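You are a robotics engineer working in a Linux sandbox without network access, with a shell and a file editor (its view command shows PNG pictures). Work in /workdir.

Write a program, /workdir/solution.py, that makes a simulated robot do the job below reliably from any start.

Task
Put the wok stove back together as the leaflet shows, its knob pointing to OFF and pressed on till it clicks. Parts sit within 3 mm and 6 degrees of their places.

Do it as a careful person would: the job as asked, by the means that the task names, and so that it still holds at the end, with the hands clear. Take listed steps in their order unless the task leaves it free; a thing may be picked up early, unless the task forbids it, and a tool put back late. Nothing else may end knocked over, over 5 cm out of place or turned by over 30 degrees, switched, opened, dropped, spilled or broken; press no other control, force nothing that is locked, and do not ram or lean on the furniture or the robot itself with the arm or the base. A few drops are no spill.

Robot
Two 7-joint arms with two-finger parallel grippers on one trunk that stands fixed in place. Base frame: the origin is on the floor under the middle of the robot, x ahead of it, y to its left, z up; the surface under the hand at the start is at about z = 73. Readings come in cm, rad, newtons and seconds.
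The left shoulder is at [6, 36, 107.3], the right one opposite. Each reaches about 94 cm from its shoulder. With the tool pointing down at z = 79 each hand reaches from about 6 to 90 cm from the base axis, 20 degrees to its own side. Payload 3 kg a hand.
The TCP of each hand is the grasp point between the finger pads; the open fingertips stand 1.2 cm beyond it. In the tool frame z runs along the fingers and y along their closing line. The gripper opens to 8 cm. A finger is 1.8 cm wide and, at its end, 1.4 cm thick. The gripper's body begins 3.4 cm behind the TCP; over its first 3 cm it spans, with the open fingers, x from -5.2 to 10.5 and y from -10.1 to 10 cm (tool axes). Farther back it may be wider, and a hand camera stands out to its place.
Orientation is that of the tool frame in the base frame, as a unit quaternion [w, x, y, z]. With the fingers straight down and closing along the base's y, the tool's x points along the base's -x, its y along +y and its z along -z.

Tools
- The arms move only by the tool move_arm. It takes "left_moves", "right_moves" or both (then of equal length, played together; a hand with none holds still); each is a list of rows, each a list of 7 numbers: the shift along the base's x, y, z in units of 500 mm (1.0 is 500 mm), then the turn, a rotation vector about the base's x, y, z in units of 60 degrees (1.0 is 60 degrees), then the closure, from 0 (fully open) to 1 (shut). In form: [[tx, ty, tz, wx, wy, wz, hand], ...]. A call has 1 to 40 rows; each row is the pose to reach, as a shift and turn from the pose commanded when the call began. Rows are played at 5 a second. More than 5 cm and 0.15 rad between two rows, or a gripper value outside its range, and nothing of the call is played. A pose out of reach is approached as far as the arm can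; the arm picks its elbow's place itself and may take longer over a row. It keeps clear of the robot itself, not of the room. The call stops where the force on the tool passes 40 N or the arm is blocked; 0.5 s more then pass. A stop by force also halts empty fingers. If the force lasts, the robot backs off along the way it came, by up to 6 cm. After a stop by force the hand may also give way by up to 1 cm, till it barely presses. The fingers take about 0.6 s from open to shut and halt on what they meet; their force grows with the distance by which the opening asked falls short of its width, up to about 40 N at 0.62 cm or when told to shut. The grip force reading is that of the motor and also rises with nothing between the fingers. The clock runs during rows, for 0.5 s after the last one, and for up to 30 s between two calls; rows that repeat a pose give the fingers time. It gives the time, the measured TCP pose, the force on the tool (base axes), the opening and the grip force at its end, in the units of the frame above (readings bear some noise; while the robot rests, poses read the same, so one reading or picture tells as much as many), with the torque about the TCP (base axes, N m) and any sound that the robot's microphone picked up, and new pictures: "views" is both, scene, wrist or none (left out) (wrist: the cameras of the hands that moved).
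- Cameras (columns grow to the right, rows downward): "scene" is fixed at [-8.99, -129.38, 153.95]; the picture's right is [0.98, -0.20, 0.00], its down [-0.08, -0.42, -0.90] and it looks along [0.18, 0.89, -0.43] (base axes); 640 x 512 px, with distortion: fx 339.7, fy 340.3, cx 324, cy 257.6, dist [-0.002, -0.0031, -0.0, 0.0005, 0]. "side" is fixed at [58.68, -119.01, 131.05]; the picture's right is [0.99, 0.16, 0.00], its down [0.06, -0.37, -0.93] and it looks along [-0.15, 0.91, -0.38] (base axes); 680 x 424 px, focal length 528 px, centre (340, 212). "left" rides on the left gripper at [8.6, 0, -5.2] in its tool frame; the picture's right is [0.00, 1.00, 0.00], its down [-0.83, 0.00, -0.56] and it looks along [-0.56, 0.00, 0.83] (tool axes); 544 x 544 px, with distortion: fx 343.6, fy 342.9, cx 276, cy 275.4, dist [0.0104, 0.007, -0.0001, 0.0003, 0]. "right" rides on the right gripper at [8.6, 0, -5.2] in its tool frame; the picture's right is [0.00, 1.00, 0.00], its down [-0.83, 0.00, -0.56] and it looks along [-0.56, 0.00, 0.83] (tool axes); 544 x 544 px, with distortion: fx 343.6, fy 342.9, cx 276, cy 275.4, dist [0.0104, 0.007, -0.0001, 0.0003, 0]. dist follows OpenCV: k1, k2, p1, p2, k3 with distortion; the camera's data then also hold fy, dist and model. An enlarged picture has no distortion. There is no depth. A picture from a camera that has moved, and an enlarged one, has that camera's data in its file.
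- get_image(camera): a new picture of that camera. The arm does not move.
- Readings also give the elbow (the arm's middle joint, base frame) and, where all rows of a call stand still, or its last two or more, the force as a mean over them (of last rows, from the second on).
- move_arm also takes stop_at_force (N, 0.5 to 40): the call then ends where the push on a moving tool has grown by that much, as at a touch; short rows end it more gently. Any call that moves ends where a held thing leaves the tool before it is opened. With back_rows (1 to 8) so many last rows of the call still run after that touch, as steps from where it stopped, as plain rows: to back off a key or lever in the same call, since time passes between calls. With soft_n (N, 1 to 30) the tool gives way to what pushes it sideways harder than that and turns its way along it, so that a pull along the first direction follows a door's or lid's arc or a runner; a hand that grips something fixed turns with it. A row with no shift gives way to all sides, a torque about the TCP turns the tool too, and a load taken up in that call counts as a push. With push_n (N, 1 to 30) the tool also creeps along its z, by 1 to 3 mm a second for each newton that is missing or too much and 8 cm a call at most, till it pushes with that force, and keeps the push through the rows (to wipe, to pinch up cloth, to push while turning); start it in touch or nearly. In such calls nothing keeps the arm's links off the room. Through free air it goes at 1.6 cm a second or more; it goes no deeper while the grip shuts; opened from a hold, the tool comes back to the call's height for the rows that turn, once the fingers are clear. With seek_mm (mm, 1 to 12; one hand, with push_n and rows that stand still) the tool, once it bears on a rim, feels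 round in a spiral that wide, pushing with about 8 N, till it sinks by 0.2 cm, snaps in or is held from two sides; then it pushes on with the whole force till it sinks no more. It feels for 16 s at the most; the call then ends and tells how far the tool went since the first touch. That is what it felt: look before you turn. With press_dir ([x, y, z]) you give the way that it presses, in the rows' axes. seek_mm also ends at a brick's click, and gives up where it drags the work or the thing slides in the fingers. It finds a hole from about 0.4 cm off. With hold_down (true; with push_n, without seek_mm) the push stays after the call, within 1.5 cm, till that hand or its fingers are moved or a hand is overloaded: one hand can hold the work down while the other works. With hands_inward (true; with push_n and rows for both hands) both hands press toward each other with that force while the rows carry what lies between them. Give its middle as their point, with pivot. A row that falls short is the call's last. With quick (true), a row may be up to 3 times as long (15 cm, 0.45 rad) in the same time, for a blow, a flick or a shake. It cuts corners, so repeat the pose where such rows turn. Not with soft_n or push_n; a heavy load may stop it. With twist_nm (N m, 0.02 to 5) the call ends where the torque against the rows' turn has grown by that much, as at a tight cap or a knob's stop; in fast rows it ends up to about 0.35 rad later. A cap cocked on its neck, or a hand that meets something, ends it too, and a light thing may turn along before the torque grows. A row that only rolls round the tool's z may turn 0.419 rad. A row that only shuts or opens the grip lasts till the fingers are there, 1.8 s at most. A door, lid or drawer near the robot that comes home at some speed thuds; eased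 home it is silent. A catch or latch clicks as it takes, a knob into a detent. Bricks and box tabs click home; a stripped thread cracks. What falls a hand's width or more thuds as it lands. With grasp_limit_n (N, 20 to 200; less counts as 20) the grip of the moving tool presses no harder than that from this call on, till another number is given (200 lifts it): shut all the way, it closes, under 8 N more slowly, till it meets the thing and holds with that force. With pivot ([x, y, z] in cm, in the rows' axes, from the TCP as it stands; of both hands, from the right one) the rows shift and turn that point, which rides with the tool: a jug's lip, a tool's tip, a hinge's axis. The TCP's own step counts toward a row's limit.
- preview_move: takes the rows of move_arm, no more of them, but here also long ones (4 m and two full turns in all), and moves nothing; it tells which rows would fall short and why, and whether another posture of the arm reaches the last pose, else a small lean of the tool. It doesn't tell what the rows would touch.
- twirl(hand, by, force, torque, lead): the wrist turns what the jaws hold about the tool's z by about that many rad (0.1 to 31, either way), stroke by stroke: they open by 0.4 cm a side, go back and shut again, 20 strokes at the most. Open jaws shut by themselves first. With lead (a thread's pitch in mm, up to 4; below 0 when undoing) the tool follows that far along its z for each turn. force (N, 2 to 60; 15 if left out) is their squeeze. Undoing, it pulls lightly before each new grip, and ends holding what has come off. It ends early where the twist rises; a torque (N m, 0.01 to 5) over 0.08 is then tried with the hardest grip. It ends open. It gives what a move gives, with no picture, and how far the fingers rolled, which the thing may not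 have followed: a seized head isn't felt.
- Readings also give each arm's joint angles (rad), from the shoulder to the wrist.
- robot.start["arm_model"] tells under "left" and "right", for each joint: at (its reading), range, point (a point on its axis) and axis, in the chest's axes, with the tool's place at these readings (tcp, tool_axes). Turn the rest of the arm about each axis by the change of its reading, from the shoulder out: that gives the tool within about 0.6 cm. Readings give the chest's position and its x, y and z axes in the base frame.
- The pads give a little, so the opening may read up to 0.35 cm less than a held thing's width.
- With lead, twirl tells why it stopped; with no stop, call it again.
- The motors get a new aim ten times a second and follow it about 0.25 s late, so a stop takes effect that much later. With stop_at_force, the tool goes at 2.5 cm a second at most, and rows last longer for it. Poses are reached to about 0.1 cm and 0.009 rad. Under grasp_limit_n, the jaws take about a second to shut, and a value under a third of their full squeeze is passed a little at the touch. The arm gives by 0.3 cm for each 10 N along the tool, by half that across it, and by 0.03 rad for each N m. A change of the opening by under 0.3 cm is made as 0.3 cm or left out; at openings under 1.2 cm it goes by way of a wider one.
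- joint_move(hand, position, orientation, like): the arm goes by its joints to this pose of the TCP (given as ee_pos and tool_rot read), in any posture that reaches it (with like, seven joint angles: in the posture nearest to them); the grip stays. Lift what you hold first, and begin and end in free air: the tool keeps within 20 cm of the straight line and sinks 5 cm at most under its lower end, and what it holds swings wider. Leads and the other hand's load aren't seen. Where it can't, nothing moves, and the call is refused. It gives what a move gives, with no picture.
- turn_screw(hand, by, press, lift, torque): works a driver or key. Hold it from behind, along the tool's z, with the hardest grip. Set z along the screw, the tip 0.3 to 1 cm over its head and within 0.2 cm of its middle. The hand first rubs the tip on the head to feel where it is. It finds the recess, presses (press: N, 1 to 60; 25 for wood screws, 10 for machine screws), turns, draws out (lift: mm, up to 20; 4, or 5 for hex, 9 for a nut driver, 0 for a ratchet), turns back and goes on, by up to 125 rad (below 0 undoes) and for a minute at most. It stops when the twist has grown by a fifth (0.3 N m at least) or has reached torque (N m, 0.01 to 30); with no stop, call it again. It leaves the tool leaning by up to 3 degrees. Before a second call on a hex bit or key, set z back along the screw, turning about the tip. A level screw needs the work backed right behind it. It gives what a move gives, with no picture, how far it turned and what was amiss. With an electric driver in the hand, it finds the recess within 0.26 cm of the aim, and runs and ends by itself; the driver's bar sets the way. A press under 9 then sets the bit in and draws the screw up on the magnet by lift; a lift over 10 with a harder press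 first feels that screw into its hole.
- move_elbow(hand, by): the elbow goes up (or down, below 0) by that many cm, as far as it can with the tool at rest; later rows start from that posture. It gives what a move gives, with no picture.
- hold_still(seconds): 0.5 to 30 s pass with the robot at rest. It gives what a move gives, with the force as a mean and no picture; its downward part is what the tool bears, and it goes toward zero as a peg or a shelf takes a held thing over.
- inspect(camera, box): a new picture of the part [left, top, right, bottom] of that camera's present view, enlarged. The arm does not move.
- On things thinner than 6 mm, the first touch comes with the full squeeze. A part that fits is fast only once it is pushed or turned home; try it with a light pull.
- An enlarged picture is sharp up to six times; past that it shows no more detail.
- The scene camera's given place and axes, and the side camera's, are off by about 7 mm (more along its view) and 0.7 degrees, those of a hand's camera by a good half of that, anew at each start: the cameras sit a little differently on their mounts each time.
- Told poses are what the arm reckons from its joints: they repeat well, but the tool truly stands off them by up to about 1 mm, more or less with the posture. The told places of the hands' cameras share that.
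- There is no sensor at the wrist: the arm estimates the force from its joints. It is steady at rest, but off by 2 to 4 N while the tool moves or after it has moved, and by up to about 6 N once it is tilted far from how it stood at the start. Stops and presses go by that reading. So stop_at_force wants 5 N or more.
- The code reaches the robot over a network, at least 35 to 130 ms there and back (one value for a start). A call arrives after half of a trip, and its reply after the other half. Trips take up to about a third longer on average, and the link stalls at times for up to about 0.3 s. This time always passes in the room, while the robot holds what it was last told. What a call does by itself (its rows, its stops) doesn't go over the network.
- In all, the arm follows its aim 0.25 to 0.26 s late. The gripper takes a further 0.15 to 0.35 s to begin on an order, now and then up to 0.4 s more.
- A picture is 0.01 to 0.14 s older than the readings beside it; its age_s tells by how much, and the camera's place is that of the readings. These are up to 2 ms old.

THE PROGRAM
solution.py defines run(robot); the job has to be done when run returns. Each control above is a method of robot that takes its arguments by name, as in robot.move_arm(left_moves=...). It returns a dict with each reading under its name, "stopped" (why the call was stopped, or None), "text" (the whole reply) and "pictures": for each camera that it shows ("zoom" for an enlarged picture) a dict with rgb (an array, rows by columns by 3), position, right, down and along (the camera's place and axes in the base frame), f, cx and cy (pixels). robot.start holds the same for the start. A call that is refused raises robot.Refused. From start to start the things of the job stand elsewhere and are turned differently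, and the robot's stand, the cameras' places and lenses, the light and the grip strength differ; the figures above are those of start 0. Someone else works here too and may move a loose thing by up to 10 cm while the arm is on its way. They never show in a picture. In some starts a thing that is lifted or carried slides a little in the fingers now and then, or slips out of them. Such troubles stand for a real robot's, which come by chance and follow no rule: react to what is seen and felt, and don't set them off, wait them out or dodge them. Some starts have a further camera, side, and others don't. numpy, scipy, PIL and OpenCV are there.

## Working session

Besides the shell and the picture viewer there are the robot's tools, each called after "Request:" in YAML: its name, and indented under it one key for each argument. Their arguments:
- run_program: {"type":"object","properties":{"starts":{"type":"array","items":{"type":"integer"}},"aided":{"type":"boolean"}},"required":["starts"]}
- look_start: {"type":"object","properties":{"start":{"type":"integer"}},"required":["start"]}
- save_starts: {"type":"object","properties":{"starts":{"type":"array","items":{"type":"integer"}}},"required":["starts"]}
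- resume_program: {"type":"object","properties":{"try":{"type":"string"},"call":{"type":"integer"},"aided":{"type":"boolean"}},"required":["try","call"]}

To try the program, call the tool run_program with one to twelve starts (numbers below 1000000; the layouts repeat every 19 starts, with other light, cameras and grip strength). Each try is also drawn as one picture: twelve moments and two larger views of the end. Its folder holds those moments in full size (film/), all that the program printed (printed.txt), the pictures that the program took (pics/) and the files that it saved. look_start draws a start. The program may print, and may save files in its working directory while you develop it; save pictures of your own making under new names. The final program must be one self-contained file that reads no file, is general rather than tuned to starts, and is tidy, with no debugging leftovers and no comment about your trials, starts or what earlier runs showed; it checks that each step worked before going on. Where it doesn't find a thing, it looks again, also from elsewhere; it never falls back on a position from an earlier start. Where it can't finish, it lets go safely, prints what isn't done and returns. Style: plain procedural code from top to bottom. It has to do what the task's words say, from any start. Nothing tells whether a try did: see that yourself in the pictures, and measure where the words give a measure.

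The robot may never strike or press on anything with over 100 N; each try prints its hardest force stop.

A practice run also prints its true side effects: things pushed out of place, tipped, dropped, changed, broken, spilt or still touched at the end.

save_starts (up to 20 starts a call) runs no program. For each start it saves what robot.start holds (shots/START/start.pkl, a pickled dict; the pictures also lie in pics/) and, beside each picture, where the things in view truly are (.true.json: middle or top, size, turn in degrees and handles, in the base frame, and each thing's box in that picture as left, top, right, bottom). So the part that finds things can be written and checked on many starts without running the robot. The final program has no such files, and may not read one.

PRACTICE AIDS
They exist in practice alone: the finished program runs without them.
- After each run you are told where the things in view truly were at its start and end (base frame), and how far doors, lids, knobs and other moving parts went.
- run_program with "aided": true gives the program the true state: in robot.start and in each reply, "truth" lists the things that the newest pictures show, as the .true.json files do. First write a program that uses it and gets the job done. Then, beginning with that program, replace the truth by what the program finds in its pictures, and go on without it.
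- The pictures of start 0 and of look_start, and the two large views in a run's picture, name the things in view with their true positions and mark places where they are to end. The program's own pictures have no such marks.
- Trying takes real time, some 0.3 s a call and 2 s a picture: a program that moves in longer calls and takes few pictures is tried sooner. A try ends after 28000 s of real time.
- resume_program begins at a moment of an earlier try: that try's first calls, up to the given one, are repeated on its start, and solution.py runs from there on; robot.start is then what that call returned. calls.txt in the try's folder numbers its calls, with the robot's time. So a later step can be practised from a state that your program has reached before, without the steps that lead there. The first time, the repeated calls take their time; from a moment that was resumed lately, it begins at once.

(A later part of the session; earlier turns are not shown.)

```bash
cd /workdir; ls; ls dev dev/src; wc -l dev/src/*.py; cat dev/build.py
```

```text
dev
pics
runs
shots
solution.py
start0
dev:
ba.py
ba_left.py
ba_parts.py
ba_stove.py
ba_sup.py
build.py
cal.py
cal2.py
collect.py
data.py
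debug.py
droptest.py
ed.py
fallen.pkl
lib0.py
mont.py
odd.py
reachtest.py
rect.py
shove.py
sim.py
sol.py
src
src_v5
src_v6
src_v7
src_v8
src_v9
stove0.pkl
stove0L.pkl
supdrop.py
t1.py
t10.py
t11.py
t12.py
t13.py
t14.py
t15.py
t16.py
t2.py
t20.py
t21.py
t22.py
t23.py
t24.py
t25.py
t26.py
t27.py
t28.py
t29.py
t3.py
t30.py
t31.py
t32.py
t33.py
t34.py
t35.py
t36.py
t37.py
t38.py
t39.py
t4.py
t40.py
t41.py
t42.py
t43.py
t5.py
t6.py
t7.py
t8.py
t9.py
under.py
util.py

dev/src:
a_geometry.py
b_vision.py
c_search.py
d_arms.py
e_find.py
f_plan.py
g_work.py
  294 dev/src/a_geometry.py
  159 dev/src/b_vision.py
  199 dev/src/c_search.py
  198 dev/src/d_arms.py
  279 dev/src/e_find.py
  107 dev/src/f_plan.py
  400 dev/src/g_work.py
 1636 total
import sys,glob
src=''.join(open(f).read() for f in sorted(glob.glob('/workdir/dev/src/*.py')))
open('/workdir/dev/sol.py','w').write(src)
for a in sys.argv[1:]: src+='\n\n'+open('/workdir/dev/%s.py'%a).read()
open('/workdir/solution.py','w').write(src)
```

```bash
cd /workdir/dev/src; cat a_*.py b_*.py
```

```text
"""Puts the wok stove back together in the leaflet's order.

Lengths are in cm and poses are 4 x 4 matrices in the base frame. Each thing has a model of
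solids and edges. The edges are fitted to the hand cameras' pictures to tell where the thing
is; the solids tell what hides it and what a hand would run into.
"""
from contextlib import suppress
from functools import lru_cache
from itertools import product
from types import SimpleNamespace

import cv2
import numpy as np
from scipy.optimize import least_squares
from scipy.spatial.transform import Rotation

HANDS = ("left", "right")
UP = np.array([0.0, 0.0, 1.0])


# ---------------------------------------------------------------- poses

def shift(x, y, z):
    pose = np.eye(4)
    pose[:3, 3] = x, y, z
    return pose


def spin(vector):
    pose = np.eye(4)
    pose[:3, :3] = cv2.Rodrigues(np.asarray(vector, float))[0]
    return pose


def turn(axis, degrees):
    return spin(np.radians(degrees) * np.eye(3)["xyz".index(axis)])


def spin_at(point, vector):
    return shift(*point) @ spin(vector) @ shift(*-np.asarray(point))


def raised(pose, height):
    return shift(0, 0, height) @ pose


def rotation_of(pose):
    return Rotation.from_matrix(pose[:3, :3]).as_rotvec()


def inverse(pose):
    return np.linalg.inv(pose)


def carry(pose, points):
    return np.asarray(points) @ pose[:3, :3].T + pose[:3, 3]


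def unit(vectors):
    return vectors / (np.linalg.norm(vectors, axis=-1, keepdims=True) + 1e-12)


def dot(a, b):
    return (a * b).sum(-1)


def tilt_of(pose):
    return np.degrees(np.arccos(np.clip(pose[2, 2], -1, 1)))


def heading_of(vector):
    return np.degrees(np.arctan2(vector[1], vector[0]))


def wrap(degrees):
    return (degrees + 180) % 360 - 180


# ---------------------------------------------------------------- models

def outline_normals(corners):
    """Outward normal of each side of an anticlockwise polygon; side k begins at corner k."""
    sides = np.roll(corners, -1, 0) - corners
    return unit(sides[:, ::-1] * [1, -1])


def ring(r0, r1, z0, z1, inner=0.0, outer=0.0, foot=0.0):
    """A ring or disc about z, with chamfers inside and outside its top and round its foot.

    An edge sample holds its point, its direction and the normals of its two faces.
    """
    corners = [(r0, z0), (r1 - foot, z0), (r1, z0 + foot), (r1, z1 - outer),
               (r1 - outer, z1), (r0 + inner, z1), (r0, z1 - inner)]
    corners = np.array(list(dict.fromkeys(corners)), float)
    normals = outline_normals(corners)
    edges = []
    for (r, z), a, b in zip(corners, np.roll(normals, 1, 0), normals):
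        if r > 0:
            angle = np.linspace(0, 2 * np.pi, int(20 + 9 * r), endpoint=False)
            out = np.stack([np.cos(angle), np.sin(angle), 0 * angle], 1)
            edges.append(np.stack([r * out + z * UP, np.cross(UP, out),
                                   a[0] * out + a[1] * UP, b[0] * out + b[1] * UP], 1))
    edges = np.concatenate(edges)
    low, high = z0 + foot, z1 - max(inner, outer)
    rings = [(r0, r1 - foot, z0, high), (r0, r1, low, high), (r0 + inner, r1 - outer, low, z1)]
    return SimpleNamespace(edges=edges, rounding=np.zeros(len(edges)),
                           rings=list(dict.fromkeys(rings)), blocks=[])


def block(corners, half, pose=np.eye(4), spacing=0.25, rounding=0.0, least=2):
    """A convex anticlockwise outline in x and z, reaching `half` to either side in y."""
    corners = np.array(corners, float)
    points = np.insert(corners, 1, 0, axis=1)
    normals = np.insert(outline_normals(corners), 1, 0, axis=1)
    side = np.array([0.0, 1.0, 0.0])
    lines = []
    for k, point in enumerate(points):
        following = points[(k + 1) % len(points)]
        lines.append((point - half * side, point + half * side, normals[k - 1], normals[k]))
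        lines += [(point + half * s, following + half * s, normals[k], s) for s in (side, -side)]
    edges = []
    for a, b, first, second in lines:
        count = max(least, int(np.linalg.norm(b - a) / spacing))
        edges += [(a + (b - a) * (k + 0.5) / count, unit(b - a), first, second) for k in range(count)]
    edges = np.array(edges) @ pose[:3, :3].T
    edges[:, 0] += pose[:3, 3]
    faces = np.vstack([normals, side, -side]) @ pose[:3, :3].T
    offsets = np.append(dot(normals, points), [half, half]) + faces @ pose[:3, 3]
    return SimpleNamespace(edges=edges, rounding=np.full(len(edges), rounding),
                           rings=[], blocks=[(faces, offsets)])


def box(x0, x1, half, z0, z1, **options):
    return block([(x0, z0), (x1, z0), (x1, z1), (x0, z1)], half, **options)


def depth_outside(shape, points):
    """About how far each point lies outside the shape (below 0: inside)."""
    radius, z = np.hypot(points[:, 0], points[:, 1]), points[:, 2]
    gaps = [np.maximum.reduce([r0 - radius if r0 else z0 - z, radius - r1, z0 - z, z - z1])
            for r0, r1, z0, z1 in shape.rings]
    gaps += [(points @ faces.T - offsets).max(1) for faces, offsets in shape.blocks]
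    return np.min(gaps, 0)


def join(*pieces):
    """One shape of several, without the edges that lie buried in another piece."""
    edges, rounding = [], []
    for piece in pieces:
        beside = [piece.edges[:, 0] + 0.04 * piece.edges[:, k] - 0.04 * piece.edges[:, 5 - k] for k in (2, 3)]
        free = np.ones(len(piece.edges), bool)
        for other in pieces:
            if other is not piece:
                free &= (depth_outside(other, beside[0]) > 0) & (depth_outside(other, beside[1]) > 0)
        edges.append(piece.edges[free])
        rounding.append(piece.rounding[free])
    return SimpleNamespace(edges=np.concatenate(edges), rounding=np.concatenate(rounding),
                           rings=[r for piece in pieces for r in piece.rings],
                           blocks=[b for piece in pieces for b in piece.blocks])


def height_of(shape):
    return shape.edges[:, 0, 2].max()


def radius_of(shape):
    return shape.edges[:, 0, 0].max()


def overturned(shape):
    return shift(0, 0, height_of(shape)) @ turn("x", 180)


def socket_at(pose):
    """Four walls round a slot for a support's foot."""
    options = dict(rounding=0.04, spacing=0.14)
    ends = [box(x - 0.2, x + 0.2, 0.95, 0, 1.8, pose=pose, **options) for x in (-1.15, 1.15)]
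    sides = [box(-0.95, 0.95, 0.2, 0, 1.8, pose=pose @ shift(0, y, 0), **options) for y in (-0.75, 0.75)]
    return join(*ends, *sides)


def spindle_at(pose):
    """A pin's edges, with a square core as its solid."""
    pin = ring(0, 0.3, 0, 1.4, outer=0.1)
    return SimpleNamespace(edges=carry_edges(pose, pin.edges), rounding=pin.rounding, rings=[],
                           blocks=box(-0.135, 0.135, 0.135, 0, 1.37, pose=pose).blocks)


def carry_edges(pose, edges):
    edges = edges @ pose[:3, :3].T
    edges[:, 0] += pose[:3, 3]
    return edges


@lru_cache(maxsize=None)
def fingers(opening):
    pieces = []
    for degrees in (90, -90):
        pose = turn("z", degrees) @ shift(opening / 2, 0, 0)
        pieces += [box(0, 1.45, 0.9, -0.7, 1.2, pose=pose, spacing=0.3),
                   block([(1.5, -2.3), (2.7, -2.3), (1.45, -0.55), (0.7, -0.7)], 1.0, pose, spacing=0.4),
                   box(1.0, 2.7, 1.05, -3.5, -2.3, pose=pose, spacing=0.5)]
    return join(*pieces)


# The stove's origin is on its top plate under the burner's middle; its knob is towards -x.
SOCKETS = [turn("z", degrees) @ shift(10.2, 0, 0) for degrees in (-45, 45, -135, 135)]
SPINDLE = shift(-13.0, 0, 0)
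COLLAR = ring(2.04, 3.0, 0, 1.6, inner=0.17, outer=0.07)
FITTINGS = join(COLLAR, spindle_at(SPINDLE), *[socket_at(pose) for pose in SOCKETS])
CASING = box(-15.7, 12.1, 12.9, -6.0, -0.02, spacing=0.7, rounding=0.2)
STOVE = join(FITTINGS, CASING)
STOVE_HEIGHT = 7.0
BOARD_HEIGHT = 1.2
BOARD = box(-17, 17, 40, -BOARD_HEIGHT, 0, spacing=0.8, rounding=0.3)
TABLE = box(-100, 100, 100, -5, 0, spacing=200)
HOLDER = box(-1.45, 1.45, 1.05, 0, 1.8, spacing=0.5)

# The hand without its fingers, in the tool frame: body, box at its back, camera, wrist.
PALM = join(block([(-3.1, -11), (3.1, -11), (2.1, -3.4), (-2.1, -3.4)], 10.2, spacing=0.7),
            box(-5.2, -3.0, 1.75, -8.2, -4.4, spacing=0.7),
            block([(7.5, -6.3), (9.1, -8.3), (11.1, -6.9), (9.7, -4.8)], 1.6, spacing=0.5),
            ring(0, 4.5, -25, -11))

# Room to keep out of, beyond the board's far edge, where the leaflet leans.
BEHIND_BOARD = block([(17, -BOARD_HEIGHT), (47, -BOARD_HEIGHT), (47, 40)], 70, spacing=200)


BELOW = turn("y", 180)


def hold(width, tips, at=(0, 0), turns=(0,), cost=0.0, side=np.eye(4)):
    """Fingers closing on `width` round a point of the part's plan, their tips at one of some heights (best first).

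    Plan and heights are in the part's axes turned by `side`, whose z points to where the hand comes from.
    """
    return SimpleNamespace(**locals())


def part(name, shape, seats, entry, holds, slack=0.8, keyed=False, tight=0, glides=0.0, reversible=False, standing=None):
    """A part's origin is under its middle, or under a support's foot.

    seats: where it belongs on the stove; entry: how far above a seat it meets what guides it
    slack: how far the fingers open to let go; keyed: it matters which way it points
    tight: the force that presses it home; glides: how far it slides down its guide once let go
    reversible: its two faces are alike; standing: what shows of it while it stands in a slot
    """
    return SimpleNamespace(**locals())


def by_wall(width, tips, radius, **options):
    return [hold(width, tips, (0, y), **options) for y in (-radius, radius)]


def by_post(height, cost):
    """Holds on a fallen support's post: by its edges if it lies flat, by its faces if it lies on an edge."""
    return [hold(2.5, (-0.35, -0.1), (0.35, height), (90, -90), cost, turn("x", 90)),
            hold(2.5, (-0.35, -0.1), (0.35, -height), (90, -90), cost, turn("x", -90)),
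            hold(1.0, (-0.7, 0.0), (-height, 0), (0, 180), cost, turn("y", 90)),
            hold(1.0, (-1.4, -0.7), (height, 0), (0, 180), cost, turn("y", -90))]


PAN = part("drip pan", join(ring(3.1, 7.7, 0, 0.35, inner=0.12), ring(7.7, 8.2, 0, 1.7, outer=0.05, foot=0.35)),
           [shift(0, 0, 0)], 1.6, by_wall(0.56, (0.6, 0.85), 7.92) + by_wall(5.2, (-1.3, -0.8), 5.6, side=BELOW))
BASE = part("burner base", join(ring(0, 1.95, 0, 1.5, foot=0.2), ring(0, 5.2, 1.5, 2.3, outer=0.05),
                                ring(0, 3.53, 2.3, 2.88, outer=0.15), ring(0, 1.1, 2.88, 4.7, outer=0.15)),
            [shift(0, 0, 0.1)], 1.5, [hold(2.2, (3.1, 3.4)), hold(3.9, (-1.3, -1.0), side=BELOW)])
FLAME_RING = part("flame ring", ring(3.6, 5.2, 0, 1.4, inner=0.09, outer=0.06),
                  [shift(0, 0, 2.4)], 0.6, by_wall(1.7, (0.72,), 4.34), slack=0.6, reversible=True)
RING_CAP = part("ring cap", join(ring(3.1, 3.5, 0, 0.7, foot=0.06), ring(3.1, 5.4, 0.7, 1.4, outer=0.06)),
                [shift(0, 0, 3.1)], 0.7,
                by_wall(2.42, (0.25, 0.45, 0.7), 4.19) + by_wall(2.42, (-1.2, -1.05, -0.9), 4.19, side=BELOW), slack=0.34)
CROWN = part("burner crown", ring(1.15, 2.05, 0, 2.6, inner=0.125, outer=0.06, foot=0.06),
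             [shift(0, 0, 2.98)], 0.72, [hold(4.1, (0.58, 1.68)), hold(4.1, (-2.0, -1.3), side=BELOW)],
             glides=1.1, reversible=True)
CENTRE_CAP = part("centre cap", join(ring(0, 1.08, 0, 0.7, foot=0.15), ring(0, 2.35, 0.7, 1.6, outer=0.2)),
                  [shift(0, 0, 4.88)], 0.7, [hold(4.7, (0.25, 0.45, 0.75)), hold(4.7, (-1.4, -1.25, -1.1), side=BELOW)],
                  tight=26)
CAST = dict(half=0.5, rounding=0.06, least=12)
POST_AND_ARM = (block([(-0.9, 1.87), (1.6, 1.87), (1.6, 9.0), (0.65, 9.2), (-0.9, 8.6)], **CAST),
                block([(-4.0, 6.7), (-0.9, 6.3), (-0.9, 8.6), (-4.0, 7.4)], **CAST))
SUPPORT = part("wok support", join(box(-0.9, 0.9, z0=0, z1=1.87, **CAST), *POST_AND_ARM), SOCKETS, 1.8,
               [hold(1.0, (5.8, 6.5, 7.2), turns=(0, 180)), hold(1.0, (6.0, 6.5, 7.0), (-2, 0), (0, 180), 3),
                hold(5.6, (5.7,), (-1.2, 0), (90, -90), 6), *by_post(3.3, 16), *by_post(4.8, 18),
                hold(1.0, (-3.2,), turns=(0, 180), cost=16, side=BELOW)],
               slack=1.0, keyed=True, standing=join(*POST_AND_ARM))
SUPPORT_AREAS = (9, 26, 6)  # Of its outline, seen along x, y and z.
# The knob's white pointer lies along its x; OFF is printed on the spindle's +y side.
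KNOB = part("gas knob", join(ring(0.33, 1.9, 0, 1.4), ring(0, 1.9, 1.4, 2.4, outer=0.2)),
            [SPINDLE @ shift(0, 0, 0.1) @ turn("z", 90)], 1.3,
            [hold(3.8, (0.35, 0.7, 1.2), turns=range(0, 360, 10)),
             hold(3.8, (-2.0, -1.3), turns=range(0, 360, 30), side=BELOW)],
            keyed=True, tight=33)
LEAFLET_ORDER = (PAN, BASE, FLAME_RING, RING_CAP, CROWN, CENTRE_CAP, SUPPORT, KNOB)


# ---------------------------------------------------------------- pictures

def thing(shape, pose, margin=0.0):
    return SimpleNamespace(shape=shape, pose=pose, margin=margin)


def told_camera(picture):
    pose = shift(*picture["position"])
    axes = np.transpose([picture["right"], picture["down"], picture["along"]])
    pose[:3, :3] = Rotation.from_matrix(axes).as_matrix()
    return pose


def make_view(picture, camera, in_front):
    """A picture made ready for finding edges; `in_front` lists what may hide them."""
    image = cv2.GaussianBlur(np.sqrt(picture["rgb"].astype(np.float32) / 255 + 0.01), (0, 0), 0.9)
    dx, dy = (cv2.Sobel(image, cv2.CV_32F, *order, scale=1 / 8) for order in ((1, 0), (0, 1)))
    xx, yy, xy = dot(dx, dx), dot(dy, dy), dot(dx, dy)
    grain = max(float(np.sqrt(np.percentile(xx + yy, 35))), 0.0012)
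    xx, yy, xy = (cv2.GaussianBlur(a, (0, 0), 1.3) for a in (xx, yy, xy))
    slant = np.dstack([xx - yy, 2 * xy]) / (xx + yy + (2.5 * grain + 0.008) ** 2)[..., None]
    return SimpleNamespace(rgb=picture["rgb"], image=image, slant=slant, grain=grain, camera=camera,
                           to_camera=inverse(camera), f=picture["f"], in_front=in_front,
                           centre=np.array([picture["cx"], picture["cy"]]) - 0.5)


def project(view, points):
    local = carry(view.to_camera, points)
    return view.centre + view.f * local[..., :2] / np.maximum(local[..., 2:], 1e-3)


def in_picture(view, pixels, border=4):
    return ((pixels > border) & (pixels < np.array(view.image.shape[1::-1]) - border)).all(-1)


def sample(image, pixels):
    pixels = pixels.astype(np.float32)
    return cv2.remap(image, pixels[..., 0], pixels[..., 1], cv2.INTER_LINEAR)


def hidden_by(other, points, eye):
    """Which lines of sight from the points to the eye pass through the other thing."""
    to_local = inverse(other.pose)
    start = carry(to_local, points)
    ray = carry(to_local, eye) - start + 1e-9
    grow = other.margin - 0.02
    hidden = np.zeros(len(points), bool)
    closest = -dot(start[:, :2], ray[:, :2]) / dot(ray[:, :2], ray[:, :2])
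    for r0, r1, z0, z1 in other.shape.rings:
        ends = np.sort((np.array([[z0 - grow], [z1 + grow]]) - start[:, 2]) / ray[:, 2], 0).clip(0, 1)
        along = np.vstack([ends, closest.clip(*ends)])
        radius = np.hypot(start[:, 0] + along * ray[:, 0], start[:, 1] + along * ray[:, 1])
        hidden |= (ends[1] > ends[0]) & (radius[2] < r1 + grow) & (radius.max(0) > r0 - grow)
    for faces, offsets in other.shape.blocks:
        rate = ray @ faces.T
        along = (offsets + grow - start @ faces.T) / rate
        hidden |= np.where(rate < 0, along, 0).max(1) < np.where(rate > 0, along, 1).min(1)
    return hidden


def visible_edges(view, shape, pose, others):
    """Points and directions of the edges in sight, and the directions across them."""
    edges = carry_edges(pose, shape.edges)
    eye = view.camera[:3, 3]
    facing = dot(edges[:, 2:], unit(eye - edges[:, :1])) > 0.03
    end_on = abs(dot(edges[:, 1], unit(eye - edges[:, 0]))) > 0.95
    keep = np.flatnonzero(facing.any(1) & ~end_on & in_picture(view, project(view, edges[:, 0])))
    for other in [thing(shape, pose), *view.in_front, *others]:
        keep = keep[~hidden_by(other, edges[keep, 0], eye)]
    points, along, first, second = edges[keep].transpose(1, 0, 2)
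    across = unit(np.cross(along, eye - points))
    corner = (first + second) / (1 + dot(first, second))[:, None]
    outline = across * np.sign(dot(across, corner))[:, None]
    surface = np.where(facing[keep].all(1)[:, None], unit(corner), outline)
    return points + shape.rounding[keep, None] * (surface - corner), along, across


def edge_offsets(view, points, along, across, reach):
    """How far across each model edge the picture's edge lies, and how clear it is (0 to 1)."""
    pixel = carry(view.to_camera, points)[:, 2] / view.f
    at = project(view, points)
    step = project(view, points + pixel[:, None] * across) - at
    slide = unit(project(view, points + pixel[:, None] * along) - at)
    width = np.maximum(reach / pixel, 1.0)[:, None]
    steps = np.arange(-int(2.2 * width.max()) - 3, int(2.2 * width.max()) + 4)
    line = at[:, None] + steps[:, None] * step[:, None]
    profile = sum(sample(view.image, line + a * slide[:, None]) for a in (-2, 0, 2)) / 3
    slope = np.linalg.norm(profile[:, 2:] - profile[:, :-2], axis=2) / 2
    before, here, after, steps = slope[:, :-2], slope[:, 1:-1], slope[:, 2:], steps[2:-2]
    peak = (here >= before) & (here > after) & in_picture(view, line[:, 2:-2], 3)
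    strength = np.maximum(here - 1.3 * view.grain, 0) * peak
    best = (np.sqrt(strength) * np.exp(-0.5 * (steps / width) ** 2)).argmax(1)
    before, here, after, strength = (a[np.arange(len(best)), best] for a in (before, here, after, strength))
    fraction = 0.5 * (before - after) / np.minimum(before - 2 * here + after, -1e-6)
    return (steps[best] + fraction.clip(-1, 1)) * pixel, np.minimum(strength / (2 * view.grain + 0.006), 1), pixel


COARSE = (0.3, 0.2, 0.14, 0.1, 0.07, 0.05, 0.03)
FINE = (0.1, 0.07, 0.05, 0.03, 0.02)
FREE = (0, 0, 0, 0, 0, 0)
LEVEL = (0, 0, 300, 3e4, 3e4, 0)
SLIDING = (0, 0, 300, 3e4, 3e4, 3e3)
CLAMPED = (0, 0, 0, 3e3, 3e3, 3e3)


def fit(views, shape, pose, others=(), reaches=COARSE, stiff=FREE):
    """Moves a model on to the pictures' edges. Gives its pose and the share of edges that match.

    `stiff` weighs against shifts along, then turns about, the base's x, y and z.
    """
    first = pose
    for k, reach in enumerate(reaches):
        if k % 2 == 0:
            local = [[a @ pose[:3, :3] for a in (points - pose[:3, 3], along)]
                     for points, along, _ in (visible_edges(view, shape, pose, others) for view in views)]
        found = []
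        for view, (points, along) in zip(views, local):
            if len(points):
                points, along = carry(pose, points), along @ pose[:3, :3].T
                across = unit(np.cross(along, view.camera[:3, 3] - points))
                found.append((points, across, *edge_offsets(view, points, along, across, reach)))
        if sum(len(f[0]) for f in found) < 25:
            return pose, 0.0
        points, across, offsets, clear, pixel = (np.concatenate(a) for a in zip(*found))
        middle = points.mean(0)
        slopes = np.hstack([across, np.cross(points - middle, across)])
        so_far = pose @ inverse(first)
        moved = np.append(middle - carry(inverse(so_far), middle), rotation_of(so_far))
        damping = np.array([0.05, 0.05, 0.05, 0.4, 0.4, 0.4])
        change = np.zeros(6)
        for spread in (1.5, 0.8, 0.5, 0.5):
            weight = clear / (1 + ((offsets - slopes @ change) / (spread * np.maximum(reach, pixel))) ** 2) ** 2
            weighted = slopes.T * weight
            change = np.linalg.solve(weighted @ slopes + np.diag(damping + stiff), weighted @ offsets - stiff * moved)
        pose = shift(*change[:3]) @ spin_at(middle, change[3:]) @ pose
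    misfit = (offsets - slopes @ change) / np.hypot(0.015, 0.7 * pixel)
    return pose, float(np.mean(clear * np.exp(-0.5 * misfit ** 2)))


def sweep(view, shape, pose, half, others=(), samples=90):
    """Slides a model over a level square. Gives the pose where it matches best, and how well."""
    points, along, _ = visible_edges(view, shape, pose, others)
    if len(points) < 30:
        return pose, 0.0
    chosen = np.linspace(0, len(points) - 1, min(samples, len(points))).astype(int)
    points, along = points[chosen], along[chosen]
    line = unit(project(view, points + 0.01 * along) - project(view, points))
    slant = np.stack([line[:, 1] ** 2 - line[:, 0] ** 2, -2 * line[:, 0] * line[:, 1]], 1).astype(np.float32)
    count = int(np.ceil(half * view.f / np.linalg.norm(pose[:3, 3] - view.camera[:3, 3]) / 2.5))
    steps = np.linspace(-half, half, 2 * min(count, 20) + 1)
    grid = np.stack(np.meshgrid(steps, steps, 0), -1).reshape(-1, 3)
    x, y, z = (np.float32(a)[:, None] + np.float32(b) for a, b in
               zip(view.to_camera[:3, :3] @ grid.T, carry(view.to_camera, points).T))
    found = cv2.remap(view.slant, x / z * view.f + np.float32(view.centre[0]),
                      y / z * view.f + np.float32(view.centre[1]), cv2.INTER_LINEAR)
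    match = found.reshape(len(grid), -1) @ slant.ravel() / len(points)
    return shift(*grid[match.argmax()]) @ pose, float(match.max())
```

```bash
cd /workdir/dev/src; cat c_*.py d_*.py
```

```text
def ranked(results):
    return sorted(results, key=lambda result: -result[1])


def best_of(results):
    return ranked(results)[0]


def apart(results, distance):
    """The results, best first, without those that lie near a better one."""
    kept = []
    for pose, score in ranked(results):
        if all(np.linalg.norm((pose - other)[:2, 3]) > distance for other, _ in kept):
            kept.append((pose, score))
    return kept


def polish(views, shape, pose, others=(), spread=0.15, lean=3.0, tries=8, stiff=FREE):
    """Fits from several nearby first guesses, as chamfers put look-alike edges side by side."""
    chance = np.random.default_rng(0)
    best = fit(views, shape, pose, others, FINE, stiff)
    middle = carry(pose, shape.edges[:, 0].mean(0))
    sight = unit(middle - views[-1].camera[:3, 3])
    free = np.array(stiff) == 0
    for k in range(tries):
        nudge = (0.4 * chance.normal(0, spread, 3) + 2 * chance.normal(0, spread) * sight) * free[:3]
        twist = np.radians(chance.normal(0, lean, 3)) * free[3:]
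        twist -= (twist @ pose[:3, 2]) * pose[:3, 2]
        guess = shift(*nudge) @ spin_at(middle, twist) @ (best[0] if k > tries / 2 else pose)
        best = best_of([best, fit(views, shape, guess, others, FINE if k % 2 else COARSE, stiff)])
    return best_of([best, fit(views, shape, best[0], others, FINE[2:], stiff)])


def leanings(shape):
    """The ways in which a round part may lean, as turns about its middle."""
    radius, height = radius_of(shape), height_of(shape)
    angles = (7, 14) if radius > 7 else (9, 18) if radius > 4 else (13, 26, 38)
    turns = [np.eye(4)]
    for k, degrees in enumerate(angles):
        for angle in np.linspace(0, 2 * np.pi, 12 if k else 8, endpoint=False):
            turns.append(spin_at(UP * height / 2, np.radians(degrees) * np.array([np.cos(angle), np.sin(angle), 0])))
    return turns


def attitudes(shape):
    """A round part turned every way, with its middle over the origin and its lowest point at that level."""
    count = int(25 + 45 * radius_of(shape))
    for k in range(count):
        pose = turn("z", 137.5 * k) @ turn("y", np.degrees(np.arccos(1 - 2 * k / (count - 1))))
        points = carry(pose, shape.edges[:, 0])
        yield shift(*-points[:, :2].mean(0), -points[:, 2].min()) @ pose


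def share_in_sight(view, shape, pose, others):
    """1 for a thing in plain sight, less where much of it is hidden or outside the picture."""
    return min(len(visible_edges(view, shape, pose, others)[0]) / (0.35 * len(shape.edges)), 1.0)


def is_edge_on(view, pose):
    """Seen so, a round part's edges are straight lines, and any straight line would pass for it."""
    return abs(unit(view.camera[:3, 3] - pose[:3, 3]) @ pose[:3, 2]) < 0.35


def without_edges_of(view, known):
    """The view with the edges of known things rubbed out, so that a search passes them by."""
    slant = view.slant.copy()
    for one in known:
        for pixel in project(view, visible_edges(view, one.shape, one.pose, known)[0]):
            cv2.circle(slant, (round(pixel[0]), round(pixel[1])), 3, (0, 0), -1)
    return SimpleNamespace(**{**vars(view), "slant": slant})


def scan(view, shape, levels, heading=0.0, others=()):
    """Where in the picture an upright model matches, best first; `levels` gives a place's height."""
    found = []
    for x in np.arange(28.0, 96, 8):
        for y in np.arange(-64.0, 65, 8):
            pose = shift(x, y, levels(x, y)) @ turn("z", heading)
            if in_picture(view, project(view, pose[:3, 3]), -10):
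                pose, match = sweep(view, shape, pose, 4.1, others, 60)
                found.append((pose, match * share_in_sight(view, shape, pose, others)))
    return apart(found, 2.5)


def settle(view, shape, pose, others, half=1.6):
    """The best fit of a round part near an upright first guess, however it leans."""
    swept = [sweep(view, shape, pose @ leaning, half, others) for leaning in leanings(shape)]
    return best_of([fit([view], shape, guess, others) for guess, _ in ranked(swept[1:])[:3] + swept[:1]])


def find_stove(view, level):
    found = []
    for collar, _ in scan(view, COLLAR, lambda x, y: level)[:4]:
        swept = [sweep(view, STOVE, collar @ turn("z", degrees), 0.6, samples=250) for degrees in range(0, 360, 3)]
        for guess, _ in ranked(swept)[:4]:
            found.append(fit([view], STOVE, guess, reaches=(0.5, 0.4) + COARSE, stiff=(0, 0, 0, 300, 300, 0)))
    return best_of(found + [(None, 0.0)])


def with_pointer(view, pose):
    """The knob's pose turned to its pointer, or None if no such pair of straight edges shows on its top."""
    headings, radii, sides = np.arange(0, 360, 1.5), np.arange(0.4, 1.62, 0.05), np.arange(-17, 18) * 0.02
    stripe = np.stack(np.meshgrid(radii, sides, 2.44), -1).reshape(-1, 3)
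    pixels = np.array([project(view, carry(pose @ turn("z", heading), stripe)) for heading in headings])
    light = sample(view.image, pixels).reshape(len(headings), len(sides), len(radii), 3)
    steps, sides = np.linalg.norm(light[:, 4:] - light[:, :-4], axis=3) + 1e-6, sides[2:-2]
    straight = np.percentile(steps, 30, axis=2)
    strength = np.sqrt(straight[:, 3:10].max(1) * straight[:, -10:-3].max(1))
    best = strength.argmax()
    if strength[best] < 2.2 * strength[abs(wrap(headings - headings[best])) > 40].max():
        return None
    middle = sum(np.average(sides[half, None] + 0 * radii, 0, steps[best, half] ** 4) / 2
                 for half in (sides < -0.07, sides > 0.07))
    slope = (np.polyfit(radii, middle, 1)[0] + np.mean(middle / radii)) / 2
    return pose @ turn("z", headings[best] + np.degrees(slope))


def is_dark(view, shape, pose):
    """Whether the picture is clearly darker within a model's outline than it is on the whole."""
    inside = project(view, carry(pose, shape.edges[:, 0] - 0.3 * shape.edges[:, 2:].sum(1)))
    return np.median(sample(view.image, inside[None])) < 0.87 * np.median(view.image)


def dark_votes(view, points, casing, known):
    """What a view tells of each point: 1 if it is dark with no known thing to explain that, -2 if light, else 0."""
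    light, eye, pixels = view.image.max(2), view.camera[:3, 3], project(view, points)
    seen = np.flatnonzero(in_picture(view, pixels) & ~hidden_by(casing, points, eye))
    columns, rows = pixels[seen].round().astype(int).T
    votes = np.zeros(len(points))
    votes[seen] = np.interp(light[rows, columns] / np.median(light), [0.64, 0.85], [1, -2])
    for one in known + view.in_front:
        dark = np.flatnonzero(votes > 0)
        votes[dark[hidden_by(thing(one.shape, one.pose, 0.25), 2 * points[dark] - eye, eye)]] = 0
    return votes


def filling_poses(views, votes, corner, cell):
    """Poses in which a support would gather most votes from the views' grids, by many random walks; best first."""
    chance = np.random.default_rng(0)
    plane = np.mgrid[-5.2:3:0.8, 0:1, -1.3:11:0.9].reshape(3, -1).T
    depth = depth_outside(SUPPORT.shape, plane)
    body, rim = plane[depth < -0.15], plane[abs(depth - 0.7) < 0.35]
    weights = np.repeat([1 / len(body), -0.5 / len(rim)], [len(body), len(rim)])
    middle, eyes = body.mean(0), np.array([view.camera[:3, 3] for view in views])
    likely = corner + cell * (np.argwhere(votes.sum(3) >= min(2, votes.sum(3).max())) + 0.5)
    states, best = np.hstack([chance.choice(likely, 4000), chance.normal(0, 0.5, (4000, 4))]), np.full(4000, -np.inf)
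    for step in np.geomspace(1.2, 0.1, 60):
        tried = states + step * chance.normal(0, [1, 1, 1, 0.17, 0.17, 0.17, 0.17], states.shape)
        tried[:, 3:] = unit(tried[:, 3:])
        places, axes = tried[:, None, :3], Rotation.from_quat(tried[:, 3:]).as_matrix()
        cells = (places + (np.vstack([body, rim]) - middle) @ axes.transpose(0, 2, 1) - corner) / cell
        gathered = np.tensordot(weights, votes[tuple(cells.astype(int).clip(0, np.array(votes.shape[:3]) - 1).T)], 1)
        score = dot(gathered, abs(unit(eyes - places) @ axes) @ SUPPORT_AREAS)
        states[score >= best], best = tried[score >= best], np.maximum(score, best)
    poses = [shift(*state[:3]) @ spin(Rotation.from_quat(state[3:]).as_rotvec()) @ shift(*-middle) for state in states]
    return apart(ranked(zip(poses, best))[:1500], 0.5)


def measure(view, kind, guess, others, astray=False):
    """A loose or seated part's pose near a guess, or None if it isn't there. A part gone astray may lie any way up."""
    is_round = kind is not SUPPORT
    shape, stiff = (kind.shape, FREE) if is_round or astray else (kind.standing, LEVEL)
    pose, score = polish([view], shape, guess, others, stiff=stiff)
    if score < 0.72:
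        guess = settle(view, shape, guess, others)[0] if is_round else sweep(view, shape, guess, 1.6, others)[0]
        pose, score = best_of([(pose, score + 0.02), polish([view], shape, guess, others, stiff=stiff)])
    if kind.reversible and pose[2, 2] < -0.3:
        pose, score = polish([view], shape, pose @ overturned(shape), others)
    if astray and is_round and not kind.reversible:
        other_way, other_score = polish([view], shape, pose @ overturned(shape), others)
        pose, score = (other_way, other_score) if other_score > score + 0.04 else (pose, score)
    if score < 0.5 or not (is_round or is_dark(view, shape, pose)):
        return None
    return with_pointer(view, pose) if kind is KNOB and tilt_of(pose) < 45 else pose


def measure_held(view, kind, guess, tool):
    """A held part's pose, or None. It may have slid down between the pads, or been turned there."""
    expected = max(len(visible_edges(view, kind.shape, guess, ())[0]), 1)

    def tried(first, *options):
        pose, score = fit([view], kind.shape, first, (), *options)
        in_sight = min(len(visible_edges(view, kind.shape, pose, ())[0]) / expected, 1)
        return pose, score * in_sight - 0.008 * tilt_of(inverse(guess) @ pose)

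    best = guess, 0.0
    for degrees in (0, -5, 5, -10, 10):
        turned = spin_at(tool[:3, 3], np.radians(degrees) * tool[:3, 1]) @ guess
        fits = [tried(shift(*side * tool[:3, 1] - slid * UP) @ turned, COARSE, CLAMPED)
                for slid in np.arange(-0.3, 2.6, 0.3) for side in (-0.12, 0.12)]
        best = best_of([best] + [tried(pose, FINE) for pose, _ in ranked(fits)[:4]])
        if best[1] > 0.68:
            break
    if best[1] < 0.45:
        return None
    pointed = with_pointer(view, best[0]) if kind is KNOB else None
    return best[0] if pointed is None else pointed


# ---------------------------------------------------------------- arms

DOWN = turn("y", 180)
OPEN = 8.0


class Stuck(Exception):
    """The job can't go on."""


class Dropped(Exception):
    """The held part has left the fingers."""


def tool_pose(reading, hand):
    pose = shift(*reading[hand + "_ee_pos"])
    pose[:3, :3] = Rotation.from_quat(np.roll(reading[hand + "_tool_rot"], -1)).as_matrix()
    return pose


def make_arm(robot, hand):
    """`aim` and `asked` are the commanded pose and opening, `tool` and `opening` the measured ones.

    `stove` is where the stove stands by this arm's own camera and joints.
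    """
    start = robot.start
    tool, picture = tool_pose(start, hand), start["pictures"][hand]
    shoulder = np.add(start["chest position"], np.dot(start["arm_model"][hand]["point"][1], start["chest axes"]))
    return SimpleNamespace(robot=robot, hand=hand, side=np.sign(shoulder[1]), shoulder=shoulder,
                           aim=tool, tool=tool, asked=OPEN, opening=start[hand + "_opening"], load=None,
                           force=np.zeros(3), snapped=False, stove=None,
                           lens=picture, mount=inverse(tool) @ told_camera(picture), mount_error=np.eye(4))


def play(arm, poses, **options):
    """Moves the tool through the poses. Tells whether it got to the last one."""
    for first in range(0, len(poses), 20):
        batch = poses[first:first + 20]
        rows = [[*(pose - arm.aim)[:3, 3] / 50, *rotation_of(pose @ inverse(arm.aim)) / np.radians(60),
                 1 - arm.asked / OPEN] for pose in batch]
        reply = arm.robot.move_arm(**{arm.hand + "_moves": np.array(rows).tolist()}, **options)
        arm.tool, arm.opening = tool_pose(reply, arm.hand), reply[arm.hand + "_opening"]
        arm.force = np.array(reply[arm.hand + "_force"])
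        arm.snapped |= any(sound in str(reply.get("heard")) for sound in ("snap", "click"))
        fell_short = "out of reach" in reply["text"] or np.linalg.norm((arm.tool - batch[-1])[:3, 3]) > 2.5
        arm.aim = arm.tool if reply["stopped"] or fell_short or "push_n" in options else batch[-1]
        if arm.load and arm.opening < arm.load.width - 0.45:
            item, arm.load = arm.load.item, None
            item.pose, item.last_seen, item.astray = None, arm.tool, True
            raise Dropped
        miss = inverse(batch[-1]) @ arm.aim
        if reply["stopped"] or fell_short and np.linalg.norm([*miss[:3, 3], *10 * rotation_of(miss)]) > 1:
            return False
    return True


def grip(arm, opening):
    arm.asked = min(opening, OPEN)
    for _ in range(3):
        if play(arm, [arm.aim] * 3):
            break


def spare_reach(arm, pose):
    """How much farther the wrist could be from the shoulder."""
    flange = pose[:3, 3] - 20.7 * pose[:3, 2] - arm.shoulder
    along = flange @ pose[:3, 2]
    return 71.9 - np.hypot(along, np.linalg.norm(flange - along * pose[:3, 2]) - 8.8)


def within_reach(arm, pose, spare=2.5):
    """The pose, drawn in towards the shoulder if it is too far out."""
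    inward = unit((arm.shoulder - pose[:3, 3]) * [1, 1, 0])
    for _ in range(3):
        pose = shift(*inward * max(spare - spare_reach(arm, pose), 0)) @ pose
    return pose


def easiest_yaw(arm, pose):
    return heading_of(pose[:3, 3] - arm.shoulder) - 45 * arm.side


def yaw_of(arm, pose):
    """The hand's turn about the vertical, counted the way round that its wrist can go."""
    *_, z, w = Rotation.from_matrix((pose @ DOWN)[:3, :3]).as_quat()
    easiest = easiest_yaw(arm, pose)
    return easiest + wrap(2 * heading_of((w, z)) - easiest)


def twist_of(arm, pose):
    """How far the wrist's last joint is from the middle of its range, with the elbow up."""
    flange = pose[:3, 3] - 20.7 * pose[:3, 2] - arm.shoulder
    outward, span = unit(flange), np.clip(71.9 - spare_reach(arm, pose), 20, 71.8)
    rise = np.arccos((32.6 ** 2 + span ** 2 - 39.3 ** 2) / (2 * 32.6 * span))
    elbow = 32.6 * (np.cos(rise) * outward + np.sin(rise) * unit(UP - outward[2] * outward))
    by_yaw = yaw_of(arm, pose) - easiest_yaw(arm, pose)
    return by_yaw + wrap(heading_of((elbow - flange) @ pose[:3, :3]) + 45 * arm.side - by_yaw)


def line(arm, start, goal, pace=3.5):
    """Evenly spaced poses from one pose to another."""
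    ends = []
    for pose in (start, goal):
        yaw = yaw_of(arm, pose)
        ends.append([*pose[:3, 3], yaw, *rotation_of(turn("z", -yaw) @ pose @ DOWN)])
    change = np.subtract(ends[1], ends[0])
    angle = np.radians(abs(change[3])) + np.linalg.norm(change[4:])
    count = int(max(np.linalg.norm(change[:3]) / pace, angle / 0.13)) + 1
    return [shift(*a[:3]) @ turn("z", a[3]) @ spin(a[4:]) @ DOWN for a in np.linspace(*ends, count + 1)[1:]]


def glide(arm, goal, pace=3.5, **options):
    return play(arm, line(arm, arm.aim, goal, pace) + [goal], **options)


def gap_between(first, second):
    """About how far apart two things are."""
    gaps = []
    for one, other in ((first, second), (second, first)):
        points = carry(inverse(other.pose) @ one.pose, one.shape.edges[::3, 0])
        gaps.append(depth_outside(other.shape, points).min())
    return min(gaps) - first.margin - second.margin


def clearance(moving, standing):
    return min((gap_between(a, b) for a in moving for b in standing), default=np.inf)


def hand_at(pose, opening, load=None):
    things = [thing(PALM, pose, 0.25), thing(fingers(round(opening, 1)), pose)]
    return things + ([thing(load.item.kind.shape, pose @ load.pose)] if load else [])


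def held_by(arm):
    return [thing(arm.load.item.kind.shape, arm.tool @ arm.load.pose, 0.15)] if arm.load else []


def travel(arm, goal, standing):
    """Goes up, across and down to the goal, no higher than it takes to clear what stands about, and ends slowly."""
    start = arm.aim
    spare = min(spare_reach(arm, start), spare_reach(arm, goal), 2.5)
    for height in min(start[2, 3], goal[2, 3]) + np.arange(0, 30, 2):
        ends = [raised(pose, max(height - pose[2, 3], 0)) for pose in (start, goal)]
        across = [within_reach(arm, pose, spare) for pose in ends[:1] + line(arm, *ends)]
        if all(clearance(hand_at(pose, arm.opening, arm.load), standing) > (2 if arm.load else 1.2) for pose in across):
            break
    corners = [start] + across + [goal]
    path = [start] + [pose for a, b in zip(corners, corners[1:]) for pose in line(arm, a, b, 3.5 if arm.load else 4.5)]
    paces = [1.1 if np.linalg.norm((pose - goal)[:3, 3]) < 4 else 5 for pose in path[1:]]
    if not play(arm, [pose for a, b, pace in zip(path, path[1:], paces) for pose in line(arm, a, b, pace)] + [goal]):
        return False
    if np.linalg.norm((arm.tool - goal)[:3, 3]) > 0.15:
        # A push leaves the robot's commanded pose a little off `aim`, which shows only in free air.
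        arm.aim = arm.tool
        glide(arm, goal)
    return True


def rest_pose(arm):
    return shift(40, 42 * arm.side, 108) @ DOWN


def unwind(arm):
    """Takes the hand up and back to its rest by the joints, into the posture that the arm began in."""
    glide(arm, raised(arm.aim, max(100 - arm.aim[2, 3], 0)))
    try:
        reply = arm.robot.joint_move(hand=arm.hand, position=rest_pose(arm)[:3, 3].tolist(), orientation=[0, 0, 1, 0],
                                     like=list(arm.robot.start[arm.hand + "_joint angles"]))
    except arm.robot.Refused:
        return
    arm.aim = arm.tool = tool_pose(reply, arm.hand)


def viewpoint(arm, point, distance, yaw, lean):
    """Where the tool has to be for its camera to face a point."""
    pose = turn("z", yaw) @ turn("y", -lean) @ DOWN
    return within_reach(arm, shift(*(point - carry(pose @ arm.mount, UP * distance))) @ pose)


def look(arm, target=None):
    """The hand camera's view, enlarged to a thing and its margin if one is given."""
    size = np.array(arm.lens["rgb"].shape[1::-1])
    middle, half = size / 2, size.min() / 2
    if target:
        camera = arm.tool @ arm.mount @ arm.mount_error
        points = carry(inverse(camera) @ target.pose, target.shape.edges[:, 0])
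        scale = arm.lens["f"] / np.maximum(points[:, 2:], 2)
        pixels = [arm.lens["cx"], arm.lens["cy"]] + scale * points[:, :2]
        low = (pixels - scale * target.margin).min(0).clip(0, size)
        high = (pixels + scale * target.margin).max(0).clip(0, size)
        half = np.clip((high - low).max() / 2, half / 6, half)
        middle = np.clip((low + high) / 2, half, size - half)
    area = [int(value) for value in (*middle - half, *middle + half)]
    picture = arm.robot.inspect(camera=arm.hand, box=area)["pictures"]["zoom"]
    own_fingers = thing(fingers(round(arm.opening, 1)), arm.tool, 0.15)
    return make_view(picture, told_camera(picture) @ arm.mount_error, [own_fingers])
```

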